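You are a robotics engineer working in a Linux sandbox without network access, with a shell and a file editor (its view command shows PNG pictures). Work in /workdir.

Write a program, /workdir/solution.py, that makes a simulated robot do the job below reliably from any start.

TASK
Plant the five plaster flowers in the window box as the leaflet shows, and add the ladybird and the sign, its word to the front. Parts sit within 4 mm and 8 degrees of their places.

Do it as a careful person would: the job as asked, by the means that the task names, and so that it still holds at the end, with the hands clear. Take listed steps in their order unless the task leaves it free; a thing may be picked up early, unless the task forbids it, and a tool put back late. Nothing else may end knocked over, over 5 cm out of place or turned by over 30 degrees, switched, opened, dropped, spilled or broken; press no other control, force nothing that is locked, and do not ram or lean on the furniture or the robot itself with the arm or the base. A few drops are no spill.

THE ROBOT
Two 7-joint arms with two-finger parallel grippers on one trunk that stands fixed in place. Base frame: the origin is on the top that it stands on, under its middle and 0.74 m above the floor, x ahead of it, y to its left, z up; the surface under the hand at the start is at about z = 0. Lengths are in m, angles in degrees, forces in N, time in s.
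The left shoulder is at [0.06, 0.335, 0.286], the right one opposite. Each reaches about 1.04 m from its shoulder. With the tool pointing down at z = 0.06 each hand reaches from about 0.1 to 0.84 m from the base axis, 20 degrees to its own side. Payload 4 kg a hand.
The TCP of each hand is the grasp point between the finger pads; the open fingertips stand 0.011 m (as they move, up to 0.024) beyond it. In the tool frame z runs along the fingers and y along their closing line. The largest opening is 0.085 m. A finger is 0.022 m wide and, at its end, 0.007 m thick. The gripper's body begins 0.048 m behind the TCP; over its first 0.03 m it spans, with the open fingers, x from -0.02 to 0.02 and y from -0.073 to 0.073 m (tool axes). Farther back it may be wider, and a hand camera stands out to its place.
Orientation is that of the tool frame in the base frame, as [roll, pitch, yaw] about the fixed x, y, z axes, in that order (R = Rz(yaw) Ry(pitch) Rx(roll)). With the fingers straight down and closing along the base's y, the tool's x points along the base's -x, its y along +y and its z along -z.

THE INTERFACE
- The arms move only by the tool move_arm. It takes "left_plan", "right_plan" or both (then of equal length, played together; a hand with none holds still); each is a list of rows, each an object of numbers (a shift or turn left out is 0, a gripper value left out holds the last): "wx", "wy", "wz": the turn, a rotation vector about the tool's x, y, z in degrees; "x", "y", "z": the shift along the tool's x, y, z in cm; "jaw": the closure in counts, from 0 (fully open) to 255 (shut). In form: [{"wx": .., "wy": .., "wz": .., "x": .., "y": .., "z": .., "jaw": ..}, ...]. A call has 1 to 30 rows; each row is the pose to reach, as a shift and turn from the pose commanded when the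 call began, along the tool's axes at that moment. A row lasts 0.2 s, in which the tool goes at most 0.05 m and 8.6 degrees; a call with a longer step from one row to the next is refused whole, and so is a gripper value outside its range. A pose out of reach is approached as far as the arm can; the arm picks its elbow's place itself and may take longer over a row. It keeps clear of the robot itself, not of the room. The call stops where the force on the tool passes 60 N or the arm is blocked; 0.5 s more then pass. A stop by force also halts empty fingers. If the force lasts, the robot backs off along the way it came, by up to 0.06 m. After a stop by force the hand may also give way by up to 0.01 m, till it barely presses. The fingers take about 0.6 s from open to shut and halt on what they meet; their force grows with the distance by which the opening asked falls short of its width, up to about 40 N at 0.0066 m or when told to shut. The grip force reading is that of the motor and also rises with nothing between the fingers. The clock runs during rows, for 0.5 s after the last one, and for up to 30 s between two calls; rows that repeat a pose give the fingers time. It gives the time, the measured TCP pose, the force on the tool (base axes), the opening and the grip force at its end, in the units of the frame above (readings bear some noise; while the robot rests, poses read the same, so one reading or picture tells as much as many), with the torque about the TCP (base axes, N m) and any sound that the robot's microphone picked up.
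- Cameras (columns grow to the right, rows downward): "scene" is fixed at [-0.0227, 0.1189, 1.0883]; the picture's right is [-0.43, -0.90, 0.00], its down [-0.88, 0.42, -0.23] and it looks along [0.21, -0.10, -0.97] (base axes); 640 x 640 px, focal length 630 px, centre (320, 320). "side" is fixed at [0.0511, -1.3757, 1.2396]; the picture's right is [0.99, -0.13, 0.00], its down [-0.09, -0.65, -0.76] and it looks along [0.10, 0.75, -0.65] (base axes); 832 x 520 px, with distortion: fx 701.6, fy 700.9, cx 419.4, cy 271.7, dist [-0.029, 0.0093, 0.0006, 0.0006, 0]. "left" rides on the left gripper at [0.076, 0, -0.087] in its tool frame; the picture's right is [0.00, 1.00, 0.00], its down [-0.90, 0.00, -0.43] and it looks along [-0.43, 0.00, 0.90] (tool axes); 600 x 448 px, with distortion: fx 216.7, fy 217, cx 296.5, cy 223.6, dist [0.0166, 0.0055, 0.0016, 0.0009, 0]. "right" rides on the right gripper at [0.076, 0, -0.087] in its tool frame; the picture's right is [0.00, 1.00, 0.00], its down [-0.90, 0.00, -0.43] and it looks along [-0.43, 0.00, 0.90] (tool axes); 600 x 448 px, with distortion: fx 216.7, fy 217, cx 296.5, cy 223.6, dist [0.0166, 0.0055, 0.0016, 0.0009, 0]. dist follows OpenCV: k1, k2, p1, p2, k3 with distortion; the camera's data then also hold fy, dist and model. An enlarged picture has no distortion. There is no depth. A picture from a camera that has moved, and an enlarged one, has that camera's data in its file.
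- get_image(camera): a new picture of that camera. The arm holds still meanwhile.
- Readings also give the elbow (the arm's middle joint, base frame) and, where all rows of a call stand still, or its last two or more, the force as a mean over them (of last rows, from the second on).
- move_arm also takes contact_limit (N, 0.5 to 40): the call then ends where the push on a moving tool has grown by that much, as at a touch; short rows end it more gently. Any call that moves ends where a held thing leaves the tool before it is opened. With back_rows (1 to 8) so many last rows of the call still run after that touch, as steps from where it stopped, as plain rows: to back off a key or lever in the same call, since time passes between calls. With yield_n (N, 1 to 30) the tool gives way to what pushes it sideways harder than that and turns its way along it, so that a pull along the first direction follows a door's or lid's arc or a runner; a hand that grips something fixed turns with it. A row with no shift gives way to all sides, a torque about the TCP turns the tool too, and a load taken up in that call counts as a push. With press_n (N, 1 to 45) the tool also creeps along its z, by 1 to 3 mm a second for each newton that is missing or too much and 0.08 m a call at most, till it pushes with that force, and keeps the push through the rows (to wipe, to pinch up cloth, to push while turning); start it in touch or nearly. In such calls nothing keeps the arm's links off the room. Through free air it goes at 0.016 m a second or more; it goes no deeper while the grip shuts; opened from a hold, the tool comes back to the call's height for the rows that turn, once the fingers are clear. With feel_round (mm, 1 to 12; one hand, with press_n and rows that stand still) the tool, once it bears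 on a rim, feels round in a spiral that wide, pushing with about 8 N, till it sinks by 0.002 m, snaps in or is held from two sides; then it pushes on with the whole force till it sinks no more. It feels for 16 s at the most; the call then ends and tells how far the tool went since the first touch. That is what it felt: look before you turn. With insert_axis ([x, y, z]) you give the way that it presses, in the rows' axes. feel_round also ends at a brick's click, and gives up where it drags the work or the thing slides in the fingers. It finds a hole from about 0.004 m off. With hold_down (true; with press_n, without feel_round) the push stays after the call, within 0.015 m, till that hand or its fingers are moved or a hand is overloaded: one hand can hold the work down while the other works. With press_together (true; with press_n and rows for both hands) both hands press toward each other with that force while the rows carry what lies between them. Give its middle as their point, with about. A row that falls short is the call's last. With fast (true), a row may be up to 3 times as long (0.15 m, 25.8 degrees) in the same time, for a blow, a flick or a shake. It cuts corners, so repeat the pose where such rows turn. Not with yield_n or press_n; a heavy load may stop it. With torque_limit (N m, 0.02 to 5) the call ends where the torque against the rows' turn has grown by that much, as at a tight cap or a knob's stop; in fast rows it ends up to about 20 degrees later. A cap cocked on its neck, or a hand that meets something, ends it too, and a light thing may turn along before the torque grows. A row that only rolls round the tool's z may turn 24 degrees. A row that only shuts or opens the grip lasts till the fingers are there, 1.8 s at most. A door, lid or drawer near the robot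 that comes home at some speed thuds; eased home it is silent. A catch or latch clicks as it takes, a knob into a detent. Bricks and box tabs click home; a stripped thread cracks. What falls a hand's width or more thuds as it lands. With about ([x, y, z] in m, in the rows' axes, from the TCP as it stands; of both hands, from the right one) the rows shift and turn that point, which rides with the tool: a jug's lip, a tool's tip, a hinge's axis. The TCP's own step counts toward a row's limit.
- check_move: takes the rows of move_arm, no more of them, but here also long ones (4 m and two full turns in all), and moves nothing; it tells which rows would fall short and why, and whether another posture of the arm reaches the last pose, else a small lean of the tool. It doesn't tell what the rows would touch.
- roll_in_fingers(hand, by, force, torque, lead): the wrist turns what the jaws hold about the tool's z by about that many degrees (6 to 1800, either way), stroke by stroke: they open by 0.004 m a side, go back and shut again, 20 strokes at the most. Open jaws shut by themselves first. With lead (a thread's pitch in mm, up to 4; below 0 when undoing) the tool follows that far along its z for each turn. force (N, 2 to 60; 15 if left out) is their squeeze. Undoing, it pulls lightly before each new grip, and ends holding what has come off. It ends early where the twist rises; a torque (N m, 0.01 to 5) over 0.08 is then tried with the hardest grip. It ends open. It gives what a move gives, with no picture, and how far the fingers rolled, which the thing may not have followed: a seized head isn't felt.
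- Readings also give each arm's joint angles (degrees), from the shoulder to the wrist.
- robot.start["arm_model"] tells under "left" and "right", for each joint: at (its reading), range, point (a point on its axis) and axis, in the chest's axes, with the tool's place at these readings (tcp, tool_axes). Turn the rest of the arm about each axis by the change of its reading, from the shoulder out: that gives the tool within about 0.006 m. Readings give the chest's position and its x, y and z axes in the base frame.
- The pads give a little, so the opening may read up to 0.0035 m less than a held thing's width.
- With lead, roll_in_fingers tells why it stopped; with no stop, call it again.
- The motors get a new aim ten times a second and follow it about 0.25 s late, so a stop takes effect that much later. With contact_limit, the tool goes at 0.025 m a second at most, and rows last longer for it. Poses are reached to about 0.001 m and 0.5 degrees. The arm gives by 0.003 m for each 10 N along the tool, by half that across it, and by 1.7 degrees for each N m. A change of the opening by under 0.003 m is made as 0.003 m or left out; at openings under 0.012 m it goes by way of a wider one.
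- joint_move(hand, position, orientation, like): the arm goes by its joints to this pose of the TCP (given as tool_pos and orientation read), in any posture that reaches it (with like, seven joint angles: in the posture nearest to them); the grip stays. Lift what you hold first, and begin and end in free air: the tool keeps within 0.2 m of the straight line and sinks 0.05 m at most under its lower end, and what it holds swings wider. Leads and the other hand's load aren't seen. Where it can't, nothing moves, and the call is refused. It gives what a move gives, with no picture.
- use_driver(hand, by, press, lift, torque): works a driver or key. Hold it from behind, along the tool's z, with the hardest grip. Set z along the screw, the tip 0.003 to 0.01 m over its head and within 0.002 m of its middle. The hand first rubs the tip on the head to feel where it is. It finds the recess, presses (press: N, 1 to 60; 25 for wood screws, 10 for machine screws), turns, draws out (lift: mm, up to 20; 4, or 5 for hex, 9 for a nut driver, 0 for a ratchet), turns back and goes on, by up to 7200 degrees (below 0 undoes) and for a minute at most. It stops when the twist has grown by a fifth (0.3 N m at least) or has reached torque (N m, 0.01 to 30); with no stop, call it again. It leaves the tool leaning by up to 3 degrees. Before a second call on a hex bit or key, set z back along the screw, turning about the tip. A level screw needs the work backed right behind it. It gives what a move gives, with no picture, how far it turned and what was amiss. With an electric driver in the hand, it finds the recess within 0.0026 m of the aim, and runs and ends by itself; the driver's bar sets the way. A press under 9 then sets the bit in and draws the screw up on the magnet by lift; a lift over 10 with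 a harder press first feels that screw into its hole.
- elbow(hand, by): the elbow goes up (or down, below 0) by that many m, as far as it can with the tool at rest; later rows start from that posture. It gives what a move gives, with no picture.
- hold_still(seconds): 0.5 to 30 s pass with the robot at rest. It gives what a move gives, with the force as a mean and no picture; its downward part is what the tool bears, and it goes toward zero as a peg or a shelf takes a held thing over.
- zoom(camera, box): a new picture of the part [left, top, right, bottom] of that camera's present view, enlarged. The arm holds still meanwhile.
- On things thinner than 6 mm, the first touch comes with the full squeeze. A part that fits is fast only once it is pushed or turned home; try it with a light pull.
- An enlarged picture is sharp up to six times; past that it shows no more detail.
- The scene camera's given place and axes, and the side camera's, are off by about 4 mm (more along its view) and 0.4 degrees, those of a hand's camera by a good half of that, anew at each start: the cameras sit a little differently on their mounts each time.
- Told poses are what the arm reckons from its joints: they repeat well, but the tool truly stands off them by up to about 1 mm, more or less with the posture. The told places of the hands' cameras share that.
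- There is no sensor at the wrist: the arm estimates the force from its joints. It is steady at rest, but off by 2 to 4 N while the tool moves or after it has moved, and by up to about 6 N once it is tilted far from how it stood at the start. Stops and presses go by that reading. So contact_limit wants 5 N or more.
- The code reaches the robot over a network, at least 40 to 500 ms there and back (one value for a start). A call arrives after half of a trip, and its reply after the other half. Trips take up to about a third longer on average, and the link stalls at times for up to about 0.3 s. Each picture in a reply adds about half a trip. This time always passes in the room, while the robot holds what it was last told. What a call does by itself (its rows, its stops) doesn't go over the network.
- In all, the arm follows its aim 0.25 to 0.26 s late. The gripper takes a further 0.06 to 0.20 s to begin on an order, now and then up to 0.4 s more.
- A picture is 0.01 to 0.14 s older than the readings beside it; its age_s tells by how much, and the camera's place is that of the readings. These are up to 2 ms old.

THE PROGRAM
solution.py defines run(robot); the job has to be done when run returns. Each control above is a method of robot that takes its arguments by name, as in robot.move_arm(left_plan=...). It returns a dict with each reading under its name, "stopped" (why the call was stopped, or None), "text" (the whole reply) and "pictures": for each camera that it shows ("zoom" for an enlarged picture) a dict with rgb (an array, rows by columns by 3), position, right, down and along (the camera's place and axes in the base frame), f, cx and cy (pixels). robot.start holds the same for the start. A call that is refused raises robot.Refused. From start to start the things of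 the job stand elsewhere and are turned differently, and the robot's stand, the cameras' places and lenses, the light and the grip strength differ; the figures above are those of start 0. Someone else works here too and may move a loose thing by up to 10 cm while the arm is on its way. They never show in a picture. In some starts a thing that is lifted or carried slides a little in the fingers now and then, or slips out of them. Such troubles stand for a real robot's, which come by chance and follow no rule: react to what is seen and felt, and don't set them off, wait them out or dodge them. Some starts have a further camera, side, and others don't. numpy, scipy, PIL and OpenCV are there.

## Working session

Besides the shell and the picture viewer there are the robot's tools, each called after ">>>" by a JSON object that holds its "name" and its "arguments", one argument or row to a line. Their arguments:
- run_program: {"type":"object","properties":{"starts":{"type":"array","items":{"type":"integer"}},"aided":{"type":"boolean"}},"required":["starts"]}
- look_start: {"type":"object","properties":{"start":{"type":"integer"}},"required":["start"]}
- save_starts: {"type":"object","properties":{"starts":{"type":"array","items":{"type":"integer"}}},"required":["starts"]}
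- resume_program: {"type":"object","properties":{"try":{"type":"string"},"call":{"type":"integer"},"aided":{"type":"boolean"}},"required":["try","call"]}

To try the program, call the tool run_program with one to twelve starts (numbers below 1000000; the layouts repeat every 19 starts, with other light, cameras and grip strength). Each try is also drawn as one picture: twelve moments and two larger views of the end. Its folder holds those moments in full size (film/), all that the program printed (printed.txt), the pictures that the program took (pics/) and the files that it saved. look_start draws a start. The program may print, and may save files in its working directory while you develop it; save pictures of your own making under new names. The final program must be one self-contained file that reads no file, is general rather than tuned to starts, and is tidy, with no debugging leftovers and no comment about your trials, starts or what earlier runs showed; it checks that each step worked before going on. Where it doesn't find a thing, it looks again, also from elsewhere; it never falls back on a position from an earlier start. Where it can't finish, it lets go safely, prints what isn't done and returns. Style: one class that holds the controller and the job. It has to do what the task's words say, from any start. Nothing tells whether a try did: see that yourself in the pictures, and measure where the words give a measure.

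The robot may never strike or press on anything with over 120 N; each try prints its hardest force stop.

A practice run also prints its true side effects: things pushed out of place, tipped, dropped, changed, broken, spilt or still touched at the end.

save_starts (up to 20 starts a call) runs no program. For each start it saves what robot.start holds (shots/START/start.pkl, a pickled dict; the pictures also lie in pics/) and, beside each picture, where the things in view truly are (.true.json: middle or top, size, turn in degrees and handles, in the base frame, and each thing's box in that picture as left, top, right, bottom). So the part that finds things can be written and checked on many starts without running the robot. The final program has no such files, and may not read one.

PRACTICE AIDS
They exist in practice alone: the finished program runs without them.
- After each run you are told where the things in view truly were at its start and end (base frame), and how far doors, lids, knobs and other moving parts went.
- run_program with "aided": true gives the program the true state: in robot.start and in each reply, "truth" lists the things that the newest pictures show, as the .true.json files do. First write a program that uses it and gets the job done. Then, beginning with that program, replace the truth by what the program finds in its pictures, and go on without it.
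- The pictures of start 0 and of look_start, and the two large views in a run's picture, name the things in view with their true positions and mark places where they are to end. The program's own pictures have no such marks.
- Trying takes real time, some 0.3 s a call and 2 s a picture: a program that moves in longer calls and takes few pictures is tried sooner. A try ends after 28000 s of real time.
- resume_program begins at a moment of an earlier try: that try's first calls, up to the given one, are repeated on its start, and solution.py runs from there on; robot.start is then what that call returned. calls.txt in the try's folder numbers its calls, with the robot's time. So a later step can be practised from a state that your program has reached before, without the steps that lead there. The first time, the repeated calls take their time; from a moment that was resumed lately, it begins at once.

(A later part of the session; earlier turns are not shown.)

View /workdir/runs/002_start0/film.png

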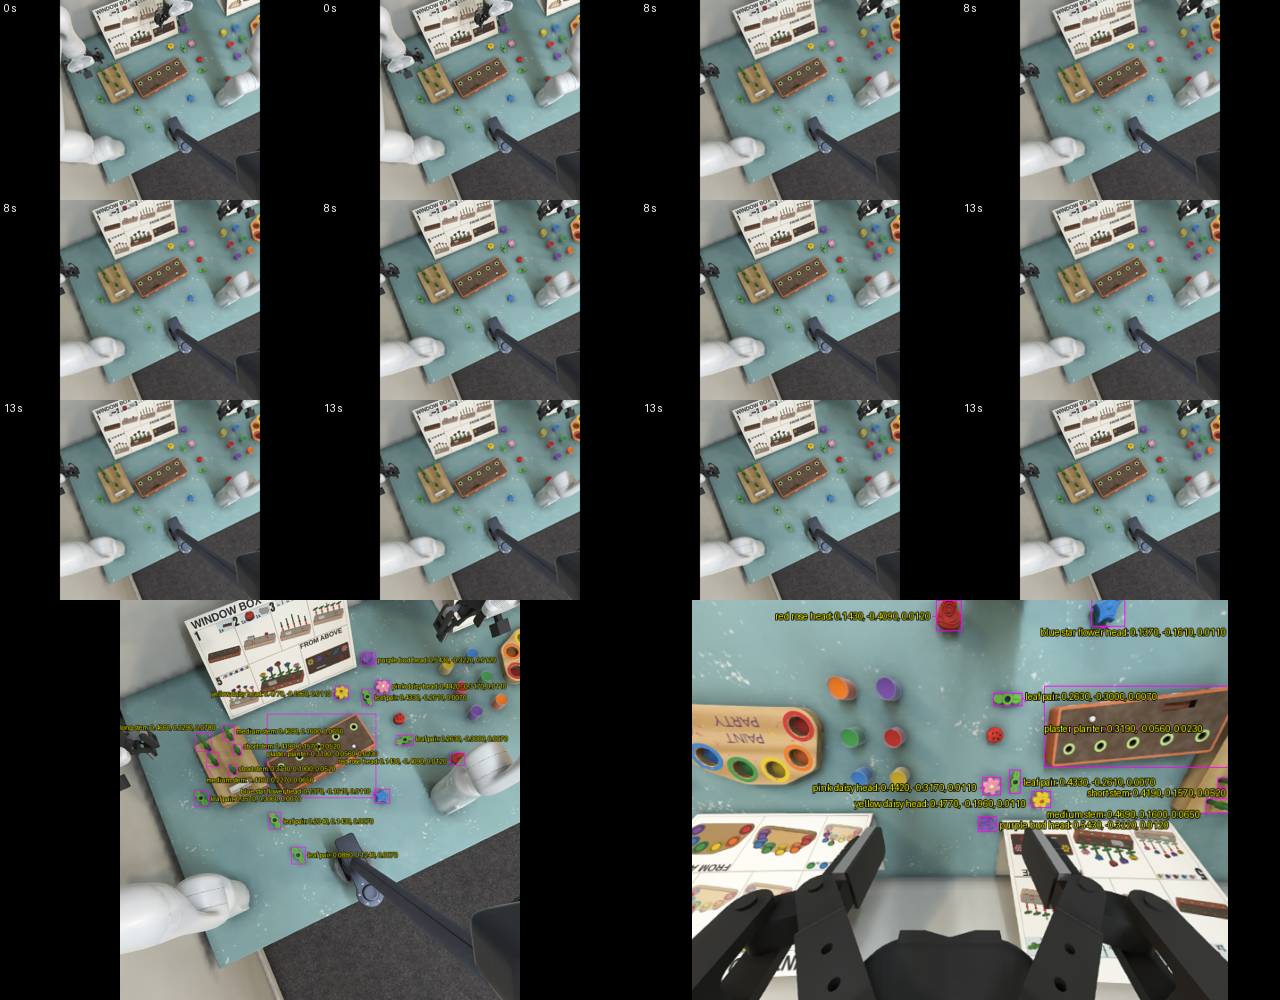

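```bash
cd /workdir; cat > grid.py <<'E'
import sys,cv2,numpy as np
def grid(files,out,cols=2,scale=1.0,labels=True):
    ims=[cv2.imread(f) if isinstance(f,str) else f for f in files]
    ims=[cv2.resize(i,None,fx=scale,fy=scale,interpolation=cv2.INTER_AREA if scale<1 else cv2.INTER_CUBIC) for i in ims]
    h=max(i.shape[0] for i in ims);w=max(i.shape[1] for i in ims)
    rows=(len(ims)+cols-1)//cols
    G=np.zeros((rows*h,cols*w,3),np.uint8)
    for k,i in enumerate(ims):
        i=i.copy()
        if labels and isinstance(files[k],str): cv2.putText(i,files[k].split('/')[-1][:-4],(3,14),0,0.45,(0,255,255),1)
        G[k//cols*h:k//cols*h+i.shape[0],k%cols*w:k%cols*w+i.shape[1]]=i
    cv2.imwrite(out,G)
if __name__=='__main__':
    grid(sys.argv[4:],sys.argv[1],int(sys.argv[2]),float(sys.argv[3]))
E
P=runs/002_start0/pics; python3 grid.py v/a.png 2 1 $P/006_zoom.png $P/007_zoom.png $P/008_zoom.png $P/009_zoom.png; python3 grid.py v/b.png 2 1 $P/005_zoom.png $P/010_zoom.png $P/011_zoom.png $P/012_zoom.png;  python3 grid.py v/c.png 2 1 $P/013_zoom.png $P/014_zoom.png $P/015_zoom.png $P/016_zoom.png; head -c 2500 runs/002_start0/printed.txt | tail -c 700
```

```text
.039, 0.022], 'yaw': 169.0, 'tilt': 0, 'foot_top_z': [0.0, 0.023]}, {'name': 'short stem', 'centre': [0.419, 0.157, 0.052], 'size': [0.016, 0.016, 0.088], 'yaw': -87.0, 'tilt': 0, 'foot_top_z': [0.008, 0.096]}, {'name': 'leaf pair', 'centre': [0.263, -0.3, 0.007], 'size': [0.056, 0.021, 0.013], 'yaw': -90.0, 'tilt': 0, 'foot_top_z': [0.0, 0.013]}, {'name': 'pink daisy head', 'centre': [0.442, -0.317, 0.011], 'size': [0.042, 0.039, 0.023], 'yaw': 15.0, 'tilt': 0, 'foot_top_z': [0.0, 0.023]}]
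time: 3.7
left_tool_pos: [0.391, 0.2419, 0.325]
left_orientation: [180.0, 0.0, 180.0]
left_wrist_force: [0.2, 0.0, 0.1]
left_ft_torque: [-0.03, 0.01, -0.03]
left_width: 0.0852
left_grasp_force: 0.1
left_j
```

View /workdir/v/a.png

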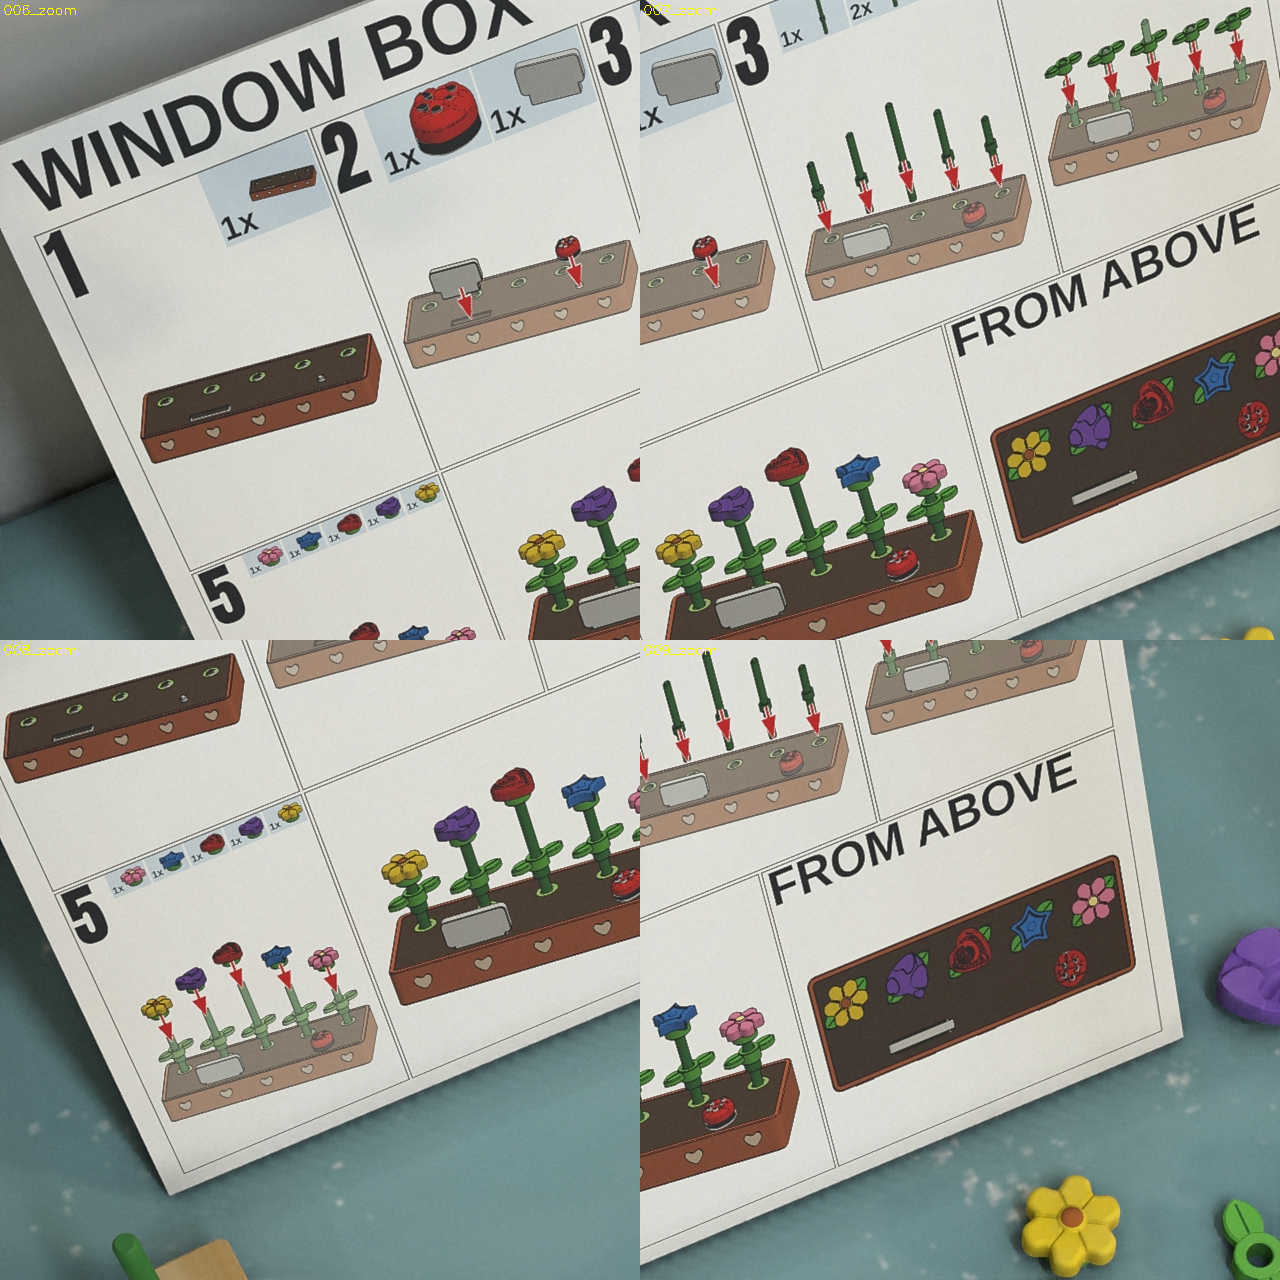

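View /workdir/v/b.png

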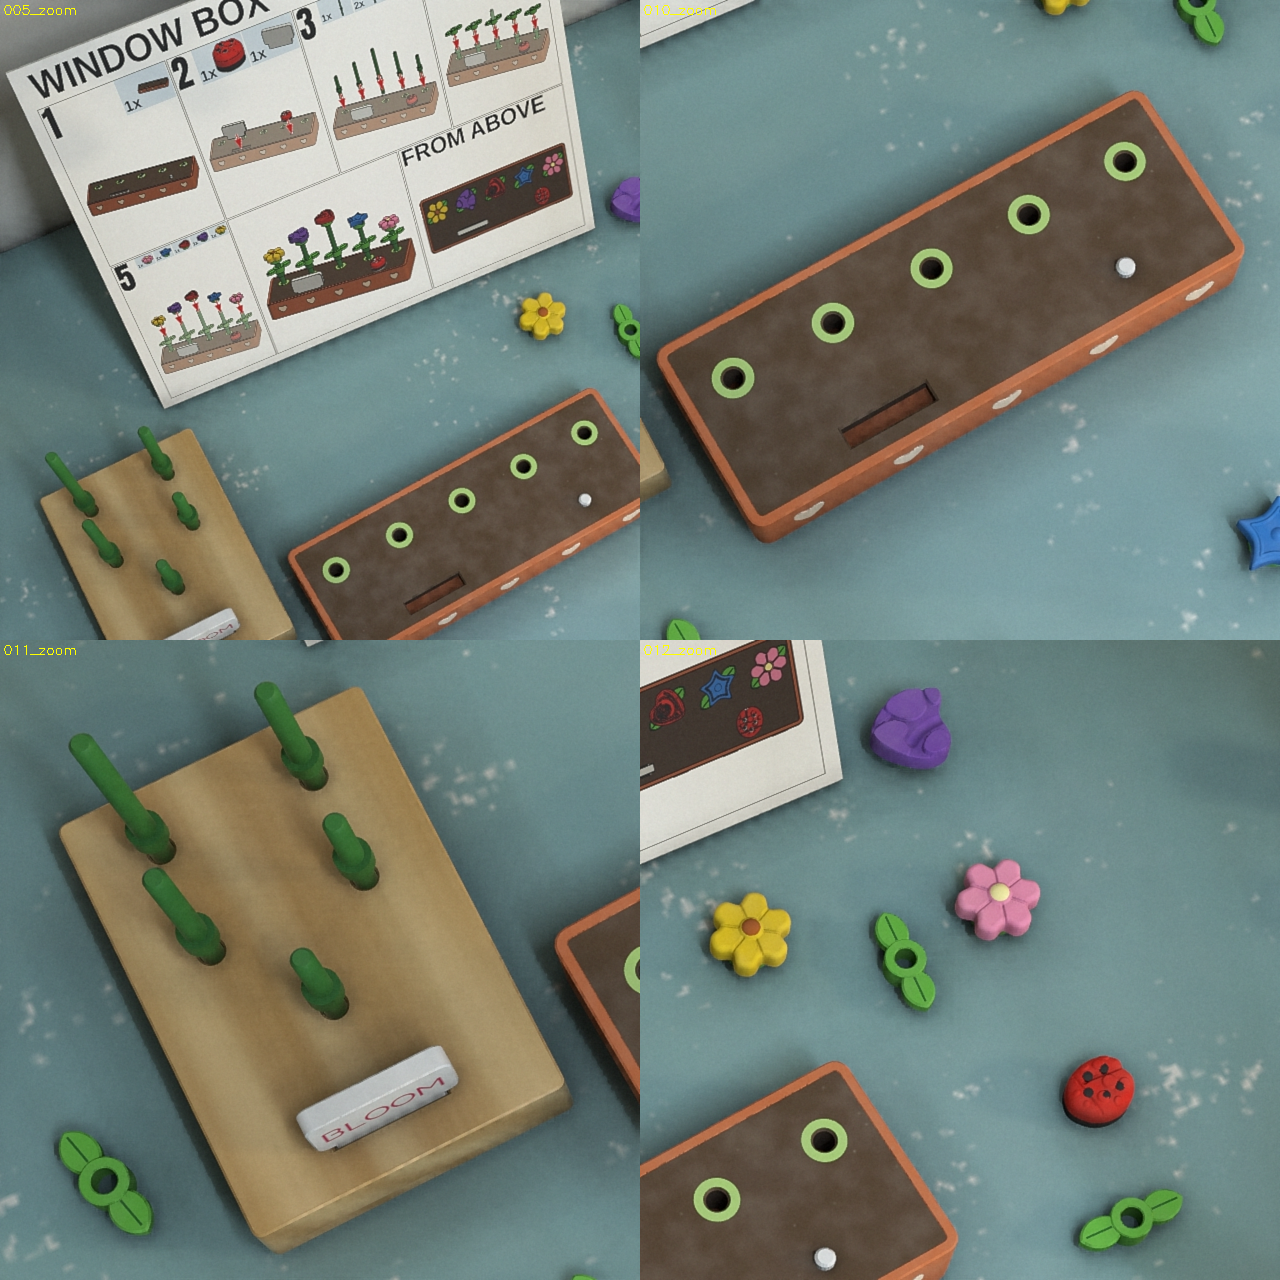

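View /workdir/v/c.png

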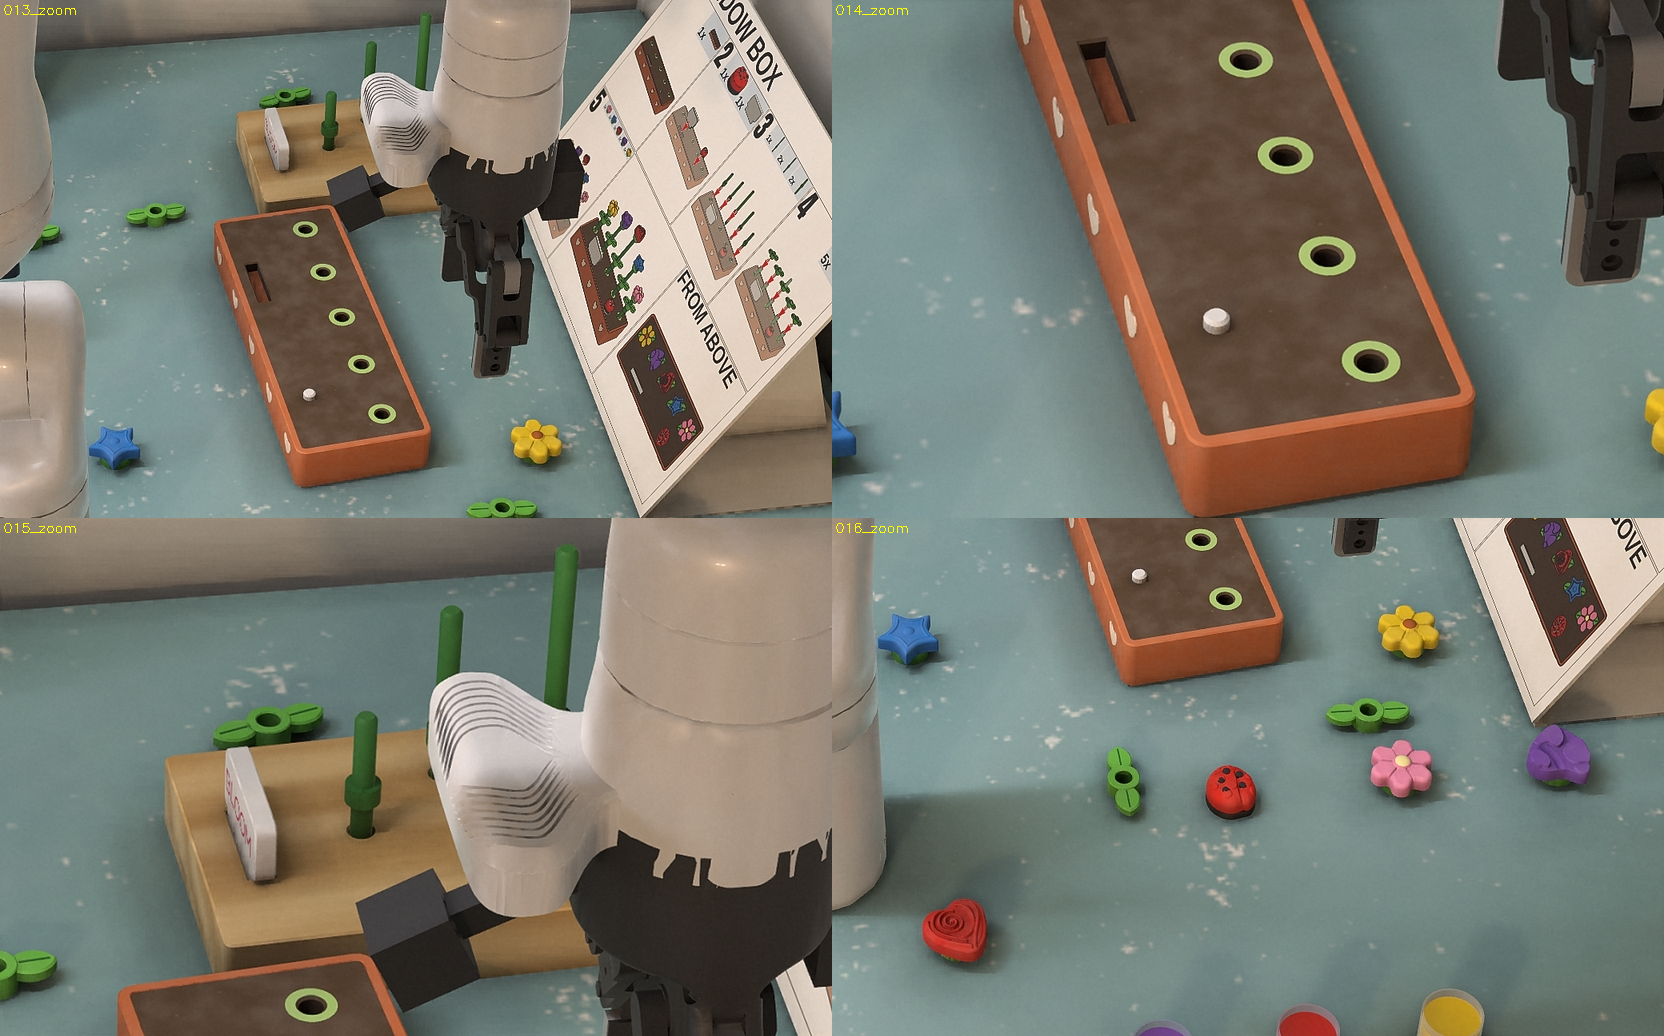

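```bash
cd /workdir; cat > xlib.py <<'E'
import numpy as np, cv2, pickle, time
from scipy.spatial.transform import Rotation as Rot
np.set_printoptions(precision=4,suppress=True,linewidth=160)
def Rz(a): return Rot.from_euler('z',a,degrees=True).as_matrix()
def down(yaw,tilt=0,roll=0):
    """tool x toward azimuth yaw; tilt>0 swings the fingers toward tool +x"""
    return Rz(yaw)@np.diag([1.,-1,-1])@Rot.from_euler('y',tilt,degrees=True).as_matrix()@Rot.from_euler('x',roll,degrees=True).as_matrix()
CAM=np.array([0.076,0,-0.087])
class X:
    def __init__(s,robot):
        s.r=robot; s.st=robot.start; s.log=[]; s.cam={k:v for k,v in robot.start['pictures'].items()}; s.truth=robot.start.get('truth')
    def pose(s,h):
        return np.array(s.st[h+'_tool_pos']),Rot.from_euler('xyz',s.st[h+'_orientation'],degrees=True).as_matrix()
    def upd(s,r,h,tag=''):
        s.st=r
        extra=[l for l in r['text'].split('\n') if not l.startswith(('left_','right_','chest','time'))and 'joints allow' not in l]
        print(tag,h,'t',r['time'],r[h+'_tool_pos'],r[h+'_orientation'],'q',r[h+'_joint angles'],'e',r[h+'_elbow'],'F',r[h+'_wrist_force'],'w',r[h+'_width'],r[h+'_grasp_force'],extra)
        return r
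    def rows(s,h,p,R,jaw=None,step=4.5,hold=2,astep=8):
        p0,R0=s.pose(h)
        if p is None:p=p0
        if R is None:R=R0
        d=R0.T@(np.array(p)-p0)*100; w=Rot.from_matrix(R0.T@R).as_rotvec(degrees=True)
        n=int(max(np.linalg.norm(d)/step,np.linalg.norm(w)/astep))+1
        rows=[dict(x=d[0]*k/n,y=d[1]*k/n,z=d[2]*k/n,wx=w[0]*k/n,wy=w[1]*k/n,wz=w[2]*k/n) for k in list(range(1,n+1))+[n]*hold]
        if jaw is not None:
            for r in rows:r['jaw']=jaw
        return rows[:30]
    def go(s,h,p=None,R=None,jaw=None,step=4.5,hold=2,**kw):
        return s.upd(s.r.move_arm(**{h+'_plan':s.rows(h,p,R,jaw,step,hold)},**kw),h,'go')
    def jaw(s,h,j):
        return s.upd(s.r.move_arm(**{h+'_plan':[dict(jaw=j)]}),h,'jaw')
    def jm(s,h,p,R,like=None):
        kw={} if like is None else dict(like=[float(v) for v in like])
        try:
            return s.upd(s.r.joint_move(hand=h,position=[float(v) for v in p],orientation=[float(v) for v in Rot.from_matrix(R).as_euler('xyz',degrees=True)],**kw),h,'jm')
        except s.r.Refused as e: print('refused',e)
    def keep(s,pic,tag,h):
        s.log.append(dict(pic=pic,tag=tag,hand=h,st={k:v for k,v in s.st.items() if k not in('pictures','text')}))
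        return pic
    def img(s,c,tag=''):
        r=s.r.get_image(camera=c); s.cam[c]=r['pictures'][c]
        return s.keep(r['pictures'][c],tag,c)
    def zoom_at(s,h,P,size,tag=''):
        c=s.cam[h]
        if h in('left','right'):
            p,R=s.pose(h); o=p+R@CAM; M=(R@np.array([[0,1,0],[-.9025,0,-.4307],[-.4307,0,.9025]]).T).T
        else:
            o=c['position'];M=np.array([c['right'],c['down'],c['along']])
        v=M@(np.array(P)-o); u=v[:2]/v[2]*c['f']+[c['cx'],c['cy']]; k=size/2/v[2]*c['f']*np.linalg.norm(v)/v[2]
        H,W=c['rgb'].shape[:2]
        box=[int(max(0,u[0]-k)),int(max(0,u[1]-k)),int(min(W,u[0]+k)),int(min(H,u[1]+k))]
        r=s.r.zoom(camera=h,box=box); print('zoom',tag,box,r['text'][:12])
        return s.keep(r['pictures']['zoom'],tag,h)
    def thing(s,n,k=0):
        return [t for t in s.truth if t['name'].startswith(n)][k]
    def save(s):
        pickle.dump(s.log,open('log.pkl','wb'))
E
cat > e1.py <<'E'
def run(robot):
    x=X(robot)
    import os; print(os.getcwd())
    for h,sg in (('left',1),('right',-1)):
        p,R=x.pose(h)
        x.go(h,[0.38,sg*0.3,0.3],down(sg*-180+ sg*90) if 0 else R)
    print(robot.check_move(left_plan=[dict(wz=-90)])['text'])
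    r=robot.check_move(left_plan=[dict(wz=90)]);print(r)
    h='left'
    x.go(h,[0.38,0.3,0.3],down(-90)); x.go(h,[0.38,0.3,0.3],down(0))
    for p,yaw in (([0.38,0.45,0.25],0),([0.25,0.45,0.25],0),([0.25,0.3,0.15],0),([0.2,0.1,0.15],0),([0.35,0.1,0.25],0),([0.38,0.3,0.3],0),([0.38,0.3,0.3],-90),([0.38,0.45,0.25],-90),([0.25,0.45,0.25],-90),([0.38,0.3,0.3],-90)):
        x.go(h,p,down(yaw))
    h='right'
    x.go(h,[0.38,-0.3,0.3],down(90)); x.go(h,[0.38,-0.3,0.3],down(0))
    for p,yaw in (([0.38,-0.45,0.25],0),([0.25,-0.45,0.25],0),([0.25,-0.3,0.15],0),([0.2,-0.1,0.15],0),([0.35,-0.1,0.25],0),([0.38,-0.3,0.3],0)):
        x.go(h,p,down(yaw))
    x.upd(robot.elbow(hand='right',by=0.1),'right','elbow')
    x.go(h,[0.35,-0.1,0.25],down(0))
    x.jm(h,[0.38,-0.3,0.3],down(0),[-6,10,0,100,0,70,0])
    x.jm(h,[0.38,-0.3,0.3],down(0),[-6,10,-180,100,0,70,0])
    x.jm(h,[0.3,-0.1,0.2],down(90),[44,10,0,100,0,70,0])
    x.go(h,[0.3,-0.1,0.1],down(90))
    x.go(h,[0.3,-0.1,0.2],down(90))
    for j in (50,100,150,200,230,255,0): x.jaw(h,j)
E
cat xlib.py e1.py > solution.py
```

```text
(no output)
```

>>> {"name": "run_program", "arguments": {
  "starts": [14],
  "aided": true
}}

```text
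start 14: the program ran to its end; ended at 68 s after 38 calls; force stops 0; side effects: none; picture: runs/003_start14/film.png
truly, at the start (base frame, m): plaster planter middle [0.294, 0.152, 0.023], turned -87.0 degrees; short stem middle [0.289, 0.505, 0.052], turned -116.0 degrees; leaf pair middle [0.051, 0.459, 0.007], turned 165.0 degrees; yellow daisy head middle [0.066, 0.136, 0.011], turned -48.0 degrees; medium stem middle [0.359, 0.431, 0.065], turned -116.0 degrees; leaf pair middle [0.076, -0.068, 0.007], turned 132.0 degrees; purple bud head middle [0.421, 0.081, 0.012], turned -83.0 degrees; long stem middle [0.39, 0.494, 0.078], turned -116.0 degrees; leaf pair middle [0.174, 0.299, 0.007], turned -63.0 degrees; red rose head middle [0.429, 0.014, 0.012], turned 44.0 degrees; medium stem middle [0.345, 0.516, 0.065], turned -116.0 degrees; leaf pair middle [0.404, 0.228, 0.007], turned -65.0 degrees; blue star flower head middle [0.123, 0.015, 0.011], turned -146.0 degrees; short stem middle [0.314, 0.453, 0.052], turned -116.0 degrees; leaf pair middle [0.421, -0.077, 0.007], turned 150.0 degrees; pink daisy head middle [0.042, 0.226, 0.011], turned 140.0 degrees
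truly, at the end (base frame, m): plaster planter middle [0.294, 0.152, 0.023], turned -87.0 degrees; short stem middle [0.289, 0.505, 0.052], turned -116.0 degrees; leaf pair middle [0.051, 0.459, 0.007], turned 165.0 degrees; yellow daisy head middle [0.066, 0.136, 0.011], turned -48.0 degrees; medium stem middle [0.359, 0.431, 0.065], turned -116.0 degrees; leaf pair middle [0.076, -0.068, 0.007], turned 132.0 degrees; purple bud head middle [0.421, 0.081, 0.012], turned -83.0 degrees; long stem middle [0.39, 0.494, 0.078], turned -116.0 degrees; leaf pair middle [0.174, 0.299, 0.007], turned -63.0 degrees; red rose head middle [0.429, 0.014, 0.012], turned 44.0 degrees; medium stem middle [0.345, 0.516, 0.065], turned -116.0 degrees; leaf pair middle [0.404, 0.228, 0.007], turned -65.0 degrees; blue star flower head middle [0.123, 0.015, 0.011], turned -146.0 degrees; short stem middle [0.314, 0.453, 0.052], turned -116.0 degrees; leaf pair middle [0.421, -0.077, 0.007], turned 150.0 degrees; pink daisy head middle [0.042, 0.226, 0.011], turned 140.0 degrees
 -5.3] e [0.0831, -0.334, 0.7061] F [0.9, -0.3, 0.6] w 0.0853 0.0 []
elbow right t 40.5 [0.38, -0.2995, 0.3001] [-180.0, 0.1, -0.1] q [4.4, 3.1, -0.9, 104.7, 0.1, 72.3, -5.4] e [0.0831, -0.334, 0.7061] F [0.9, -0.3, 0.7] w 0.0853 0.1 ['right hand out of reach, approached as far as the arm can: row 1']
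go right t 42.5 [0.3496, -0.0995, 0.2496] [-180.0, 0.2, -0.1] q [26.3, 12.9, -14.5, 103.6, 3.5, 64.1, -42.2] e [0.1449, -0.294, 0.696] F [0.5, -1.6, -0.7] w 0.0853 0.1 []
jm right t 45.1 [0.3796, -0.3002, 0.3004] [179.9, 0.1, 0.1] q [3.3, 3.1, -2.1, 104.6, 0.3, 72.4, -5.3] e [0.0831, -0.3341, 0.706] F [0.1, -0.1, 1.3] w 0.0853 0.1 []
jm right t 50.9 [0.38, -0.2997, 0.2996] [179.8, 0.1, -0.2] q [-45.0, 57.2, -119.2, 103.5, 49.6, 106.0, -73.4] e [0.2978, -0.588, 0.518] F [-0.4, -0.1, -1.3] w 0.0853 0.1 []
jm right t 57.2 [0.2994, -0.1001, 0.2001] [179.9, 0.0, 90.0] q [14.5, 14.2, -35.2, 115.0, 10.2, 53.7, 35.2] e [0.1579, -0.3109, 0.695] F [0.2, -0.9, 0.5] w 0.0853 0.2 []
go right t 58.7 [0.2998, -0.0997, 0.1003] [-180.0, 0.0, 90.0] q [21.9, 25.8, -28.4, 123.8, 21.3, 35.0, 24.4] e [0.23, -0.268, 0.6659] F [0.7, 0.1, -0.4] w 0.0853 0.1 []
go right t 60.3 [0.3005, -0.0998, 0.1995] [179.9, 0.0, 90.0] q [14.2, 14.4, -35.5, 115.0, 10.4, 53.6, 35.1] e [0.159, -0.3121, 0.6939] F [-0.2, 0.1, 0.9] w 0.0853 0.1 []
jaw right t 61.3 [0.3005, -0.0998, 0.1994] [179.9, 0.0, 90.0] q [14.2, 14.4, -35.5, 115.0, 10.4, 53.6, 35.1] e [0.159, -0.3121, 0.6939] F [-0.1, 0.1, 0.9] w 0.068 0.0 []
jaw right t 62.3 [0.3005, -0.0998, 0.1994] [179.9, 0.0, 90.0] q [14.2, 14.4, -35.5, 115.0, 10.4, 53.6, 35.1] e [0.159, -0.3121, 0.6939] F [-0.2, 0.1, 0.8] w 0.0521 0.0 []
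jaw right t 63.3 [0.3005, -0.0998, 0.1993] [179.9, 0.0, 90.0] q [14.2, 14.4, -35.5, 115.0, 10.4, 53.6, 35.0] e [0.16, -0.312, 0.694] F [-0.2, 0.1, 0.8] w 0.0351 0.0 []
jaw right t 64.5 [0.3005, -0.0998, 0.1993] [179.9, 0.0, 90.0] q [14.2, 14.4, -35.5, 115.0, 10.4, 53.6, 35.0] e [0.16, -0.312, 0.694] F [-0.1, 0.2, 0.9] w 0.0181 0.1 []
jaw right t 65.4 [0.3005, -0.0997, 0.1993] [179.9, 0.0, 90.0] q [14.2, 14.4, -35.5, 115.0, 10.4, 53.6, 35.0] e [0.16, -0.312, 0.694] F [-0.1, 0.1, 0.9] w 0.0084 0.0 []
jaw right t 66.4 [0.3005, -0.0997, 0.1992] [179.9, 0.0, 90.0] q [14.2, 14.4, -35.5, 115.0, 10.4, 53.5, 35.0] e [0.16, -0.312, 0.694] F [-0.1, 0.0, 0.9] w 0.0 18.0 []
jaw right t 67.8 [0.3005, -0.0997, 0.1992] [179.9, 0.0, 90.0] q [14.2, 14.4, -35.4, 115.0, 10.4, 53.5, 35.0] e [0.16, -0.312, 0.694] F [-0.2, 0.2, 1.0] w 0.0848 0.1 []
```

```bash
cd /workdir; cut -c1-330 runs/003_start14/printed.txt | head -34
```

```text
/workdir/runs/003_start14
go left t 5.4 [0.3801, 0.3001, 0.3006] [180.0, 0.0, -180.0] q [79.3, 6.1, 82.2, 106.4, -6.4, 72.8, -175.2] e [0.0803, 0.282, 0.7041] F [0.0, 0.9, 0.2] w 0.0853 0.0 []
go right t 8.4 [0.3802, -0.2999, 0.3002] [180.0, 0.3, -179.9] q [14.1, 2.6, 9.4, 105.3, -0.4, 71.8, 175.6] e [0.0811, -0.33, 0.706] F [0.7, 0.4, 0.8] w 0.0853 0.0 []
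left hand would fall short: row 1 (row 1: joint 6, 7 at its end (1 is at the shoulder); short by 0.001 m and 21.0 degrees; another posture of the arm reaches the last pose)
{'stopped': None, 'text': 'every row is in reach', 'every row is in reach': '', 'truth': [{'name': 'plaster planter', 'centre': [0.294, 0.152, 0.023], 'size': [0.3, 0.112, 0.046], 'yaw': -87.0, 'tilt': 0, 'foot_top_z': [0.0, 0.046]}, {'name': 'short stem', 'centre': [0.289, 0.505, 0.052], 'size': [0.016, 0.016, 0.088], 'yaw': -1
go left t 11.1 [0.38, 0.3006, 0.2992] [179.8, 0.0, -111.2] q [54.0, 63.8, 132.8, 106.2, -47.7, 117.5, -175.4] e [0.2961, 0.0319, 0.4681] F [-0.9, -0.1, 1.6] w 0.0853 0.1 ['left hand out of reach, approached as far as the arm can: row 10 (row 10: joint 6, 7 at its end (1 is at the shoulder); short by 0.001 m and 6.0 degrees)']
go left t 11.9 [0.3791, 0.3012, 0.2991] [-179.6, -0.2, -110.7] q [54.0, 63.5, 133.0, 106.7, -47.7, 117.4, -175.4] e [0.2961, 0.0328, 0.4689] F [-1.2, -1.8, 1.6] w 0.0853 0.2 ['left hand out of reach, approached as far as the arm can: row 1 (row 1: joint 6, 7 at its end (1 is at the shoulder); short by 0.001 m and 8.0 degrees)']
go left t 12.7 [0.3782, 0.3035, 0.2976] [-179.7, -0.2, -110.2] q [53.7, 63.6, 133.0, 107.1, -47.7, 117.2, -175.4] e [0.2969, 0.0339, 0.4689] F [-0.1, -0.5, 1.4] w 0.0853 0.1 ['left hand out of reach, approached as far as the arm can: row 1 (row 1: joint 6, 7 at its end (1 is at the shoulder); short by 0.009 m and 7.0 degrees)']
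go left t 13.5 [0.3762, 0.3057, 0.2967] [-179.5, 0.3, -109.2] q [53.8, 63.9, 133.6, 107.7, -47.5, 116.9, -175.7] e [0.2979, 0.0329, 0.467] F [-0.4, -1.0, 0.8] w 0.0853 0.0 ['left hand out of reach, approached as far as the arm can: row 1 (row 1: joint 6, 7 at its end (1 is at the shoulder); short by 0.011 m and 7.0 degrees)']
go left t 14.2 [0.3742, 0.3067, 0.2945] [-179.6, 0.3, -108.3] q [53.2, 64.6, 134.3, 108.2, -47.5, 117.4, -175.3] e [0.302, 0.0342, 0.4621] F [-0.6, 0.3, -0.2] w 0.0853 0.0 ['left hand out of reach, approached as far as the arm can: row 1 (row 1: joint 6, 7 at its end (1 is at the shoulder); short by 0.011 m and 7.0 degrees)']
go left t 15.0 [0.373, 0.3061, 0.2933] [-179.6, 0.3, -108.3] q [53.4, 64.7, 134.3, 108.6, -47.4, 117.3, -175.2] e [0.3011, 0.033, 0.4619] F [-0.1, 0.2, 0.8] w 0.0853 0.0 ['left hand out of reach, approached as far as the arm can: row 1 (row 1: joint 6, 7 at its end (1 is at the shoulder); short by 0.021 m and 7.0 degrees)']
go left t 15.8 [0.372, 0.3067, 0.2935] [-179.6, 0.3, -107.8] q [53.3, 64.7, 134.5, 108.7, -47.2, 117.3, -175.4] e [0.302, 0.0329, 0.4609] F [-0.9, 0.6, 0.0] w 0.0853 0.1 ['left hand out of reach, approached as far as the arm can: row 1 (row 1: joint 6, 7 at its end (1 is at the shoulder); short by 0.015 m and 7.0 degrees)']
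go left t 16.6 [0.3718, 0.3065, 0.2922] [-179.1, 0.2, -107.3] q [53.3, 64.7, 134.7, 109.2, -47.5, 117.3, -175.6] e [0.302, 0.0329, 0.4609] F [-1.2, 0.2, -0.5] w 0.0853 0.1 ['left hand out of reach, approached as far as the arm can: row 1 (row 1: joint 6, 7 at its end (1 is at the shoulder); short by 0.002 m and 7.0 degrees)']
go left t 17.3 [0.371, 0.3071, 0.2924] [-179.1, 0.2, -107.3] q [53.3, 64.7, 134.8, 109.3, -47.3, 117.2, -175.4] e [0.302, 0.033, 0.4621] F [-0.4, 0.4, -0.5] w 0.0853 0.0 ['left hand out of reach, approached as far as the arm can: row 1 (row 1: joint 6, 7 at its end (1 is at the shoulder); short by 0.005 m and 6.0 degrees)']
go left t 19.1 [0.3799, 0.4505, 0.25] [-179.9, 0.0, -89.9] q [29.8, 65.0, 124.3, 110.1, -52.6, 109.5, -175.2] e [0.4011, 0.1528, 0.459] F [-0.5, -0.2, 1.1] w 0.0853 0.1 []
go left t 20.7 [0.2496, 0.4496, 0.2504] [179.7, 0.0, -90.0] q [31.5, 55.9, 134.8, 125.8, -36.1, 98.2, -157.1] e [0.368, 0.16, 0.5181] F [-0.2, -0.5, 1.3] w 0.0853 0.0 []
go left t 22.0 [0.3338, 0.3533, 0.2826] [179.8, 0.1, -90.0] q [43.9, 66.6, 139.5, 114.8, -42.1, 117.7, -175.6] e [0.351, 0.0729, 0.449] F [-1.6, 0.8, -0.2] w 0.0853 0.0 ['left hand out of reach, approached as far as the arm can: row 4 (row 4: joint 6, 7 at its end (1 is at the shoulder); short by 0.032 m and 0.0 degrees)']
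go right t 25.4 [0.3802, -0.3004, 0.3002] [-179.8, -0.1, 90.2] q [15.5, 2.9, 11.2, 105.0, -0.8, 72.4, 86.1] e [0.083, -0.3288, 0.706] F [-0.2, -0.3, -0.2] w 0.0853 0.0 []
go right t 28.8 [0.3804, -0.2999, 0.2998] [-179.9, -0.1, -0.4] q [17.4, 2.7, 13.1, 105.3, -0.8, 72.0, -4.5] e [0.082, -0.3292, 0.7062] F [-1.4, 0.9, 0.9] w 0.0853 0.0 []
go right t 30.6 [0.3802, -0.4504, 0.2503] [180.0, -0.1, 0.2] q [0.1, 8.4, 24.1, 109.2, -3.8, 63.2, 25.6] e [0.1241, -0.3359, 0.7021] F [-0.3, 0.0, -0.5] w 0.0853 0.0 []
go right t 32.1 [0.2496, -0.4493, 0.2503] [179.9, 0.0, 0.2] q [-2.9, -9.4, 25.3, 125.4, 4.5, 63.1, 26.0] e [-0.0058, -0.3329, 0.7008] F [0.5, 0.0, 0.1] w 0.0853 0.0 []
go right t 33.9 [0.2501, -0.2998, 0.15] [-180.0, 0.1, 0.1] q [10.6, -0.2, 2.0, 142.1, 0.0, 38.3, -8.5] e [0.0589, -0.336, 0.7071] F [0.9, -1.4, 1.1] w 0.0853 0.1 []
go right t 35.9 [0.2018, -0.0998, 0.1493] [179.7, -0.1, -0.1] q [40.9, 10.7, -19.9, 130.1, 5.9, 40.1, -65.1] e [0.1208, -0.284, 0.7001] F [-0.2, 0.3, 0.2] w 0.0853 0.1 []
go right t 37.7 [0.35, -0.1021, 0.2506] [-179.6, 0.0, -0.2] q [26.4, 12.3, -13.8, 104.0, 2.9, 63.8, -41.3] e [0.1411, -0.2959, 0.697] F [0.0, 0.3, -0.1] w 0.0853 0.1 []
go right t 39.7 [0.38, -0.2997, 0.3003] [-180.0, 0.1, -0.1] q [4.3, 3.1, -0.9, 104.7, 0.1, 72.3, -5.3] e [0.0831, -0.334, 0.7061] F [0.9, -0.3, 0.6] w 0.0853 0.0 []
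elbow right t 40.5 [0.38, -0.2995, 0.3001] [-180.0, 0.1, -0.1] q [4.4, 3.1, -0.9, 104.7, 0.1, 72.3, -5.4] e [0.0831, -0.334, 0.7061] F [0.9, -0.3, 0.7] w 0.0853 0.1 ['right hand out of reach, approached as far as the arm can: row 1']
go right t 42.5 [0.3496, -0.0995, 0.2496] [-180.0, 0.2, -0.1] q [26.3, 12.9, -14.5, 103.6, 3.5, 64.1, -42.2] e [0.1449, -0.294, 0.696] F [0.5, -1.6, -0.7] w 0.0853 0.1 []
jm right t 45.1 [0.3796, -0.3002, 0.3004] [179.9, 0.1, 0.1] q [3.3, 3.1, -2.1, 104.6, 0.3, 72.4, -5.3] e [0.0831, -0.3341, 0.706] F [0.1, -0.1, 1.3] w 0.0853 0.1 []
jm right t 50.9 [0.38, -0.2997, 0.2996] [179.8, 0.1, -0.2] q [-45.0, 57.2, -119.2, 103.5, 49.6, 106.0, -73.4] e [0.2978, -0.588, 0.518] F [-0.4, -0.1, -1.3] w 0.0853 0.1 []
jm right t 57.2 [0.2994, -0.1001, 0.2001] [179.9, 0.0, 90.0] q [14.5, 14.2, -35.2, 115.0, 10.2, 53.7, 35.2] e [0.1579, -0.3109, 0.695] F [0.2, -0.9, 0.5] w 0.0853 0.2 []
go right t 58.7 [0.2998, -0.0997, 0.1003] [-180.0, 0.0, 90.0] q [21.9, 25.8, -28.4, 123.8, 21.3, 35.0, 24.4] e [0.23, -0.268, 0.6659] F [0.7, 0.1, -0.4] w 0.0853 0.1 []
go right t 60.3 [0.3005, -0.0998, 0.1995] [179.9, 0.0, 90.0] q [14.2, 14.4, -35.5, 115.0, 10.4, 53.6, 35.1] e [0.159, -0.3121, 0.6939] F [-0.2, 0.1, 0.9] w 0.0853 0.1 []
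jaw right t 61.3 [0.3005, -0.0998, 0.1994] [179.9, 0.0, 90.0] q [14.2, 14.4, -35.5, 115.0, 10.4, 53.6, 35.1] e [0.159, -0.3121, 0.6939] F [-0.1, 0.1, 0.9] w 0.068 0.0 []
jaw right t 62.3 [0.3005, -0.0998, 0.1994] [179.9, 0.0, 90.0] q [14.2, 14.4, -35.5, 115.0, 10.4, 53.6, 35.1] e [0.159, -0.3121, 0.6939] F [-0.2, 0.1, 0.8] w 0.0521 0.0 []
```

```bash
cd /workdir; cat >> xlib.py <<'E'
BASE={'left':np.array([0.06,0.33]),'right':np.array([0.06,-0.33])}
def wrap(a): return (a+180)%360-180
def split(R):
    z=R[:,2]; ax=np.cross([0,0,-1.],z); n=np.linalg.norm(ax)
    sw=ax/n*np.arctan2(n,-z[2]) if n>1e-9 else np.zeros(3)
    xx=Rot.from_rotvec(-sw).apply(R[:,0]); return np.degrees(np.arctan2(xx[1],xx[0])),sw
def azim(h,p,R):
    w=(p-0.3095*R[:,2])[:2]-BASE[h]; return np.degrees(np.arctan2(w[1],w[0]))
def travel(s,h,p,R,jaw=None,hold=3):
    p=np.array(p,float); p0,R0=s.pose(h)
    y0,s0=split(R0); y1,s1=split(R)
    q7=s.st[h+'_joint angles'][6]*(1 if h=='right' else -1)
    a0=azim(h,p0,R0); a1=azim(h,p,R)
    y0=a0+q7+wrap(y0-a0-q7); y1=a1+wrap(y1-a1)
    n=int(max(np.linalg.norm(p-p0)/0.045,(abs(y1-y0)+np.degrees(np.linalg.norm(s1-s0)))/8))+1
    P=[(p0+(p-p0)*k/n,Rot.from_rotvec(s0+(s1-s0)*k/n).as_matrix()@down(y0+(y1-y0)*k/n)) for k in list(range(1,n+1))]
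    while P:
        part,P=P[:21],P[21:]
        if not P: part=part+[part[-1]]*hold
        rows=[]
        for pp,RR in part:
            d=R0.T@(pp-p0)*100; w=Rot.from_matrix(R0.T@RR).as_rotvec(degrees=True)
            rows.append(dict(x=d[0],y=d[1],z=d[2],wx=w[0],wy=w[1],wz=w[2]))
            if jaw is not None: rows[-1]['jaw']=jaw
        s.upd(s.r.move_arm(**{h+'_plan':rows}),h,'tr'); p0,R0=part[-1]
X.travel=travel
E
cat > e2.py <<'E'
def run(robot):
    x=X(robot); t0=time.time()
    pl=x.thing('plaster'); C=np.array(pl['centre']); C[2]=0.046
    x.travel('left',[0.40,0.40,0.32],down(90))
    h='right'
    x.travel(h,[0.38,-0.15,0.28],down(90))
    x.img('scene','scene')
    for yaw,z,tilt in ((0,0.16,0),(90,0.16,0),(180,0.16,0),(180,0.10,0),(-90,0.16,0),(0,0.22,15)):
        R=down(yaw,tilt); p=C-R[:,0]*0.045; p[2]=z
        x.travel(h,p,R); x.img(h,'cal'); x.zoom_at(h,C,0.3,'calz')
    x.travel(h,[0.35,-0.1,0.15],down(0))
    for n in ('yellow','purple','red','blue'):
        P=np.array(x.thing(n)['centre'])
        az=np.degrees(np.arctan2(*(P[:2]-BASE[h])[::-1]))
        for rel,off in ((-150,0.076),(-120,-0.02),(-60,-0.02),(0,-0.02),(60,-0.02),(120,-0.02),(160,0.02)):
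            R=down(az+rel); p=P-R[:,0]*off; p[2]=0.085
            r=np.linalg.norm(p[:2]-BASE[h])
            if r<0.24: p[2]=max(0.085,0.286+np.sqrt(0.252**2-r*r)-0.3095)
            x.travel(h,p,R); x.zoom_at(h,P,0.055,n)
    x.save(); print(time.time()-t0)
E
cat xlib.py e2.py > solution.py
```

```text
(no output)
```

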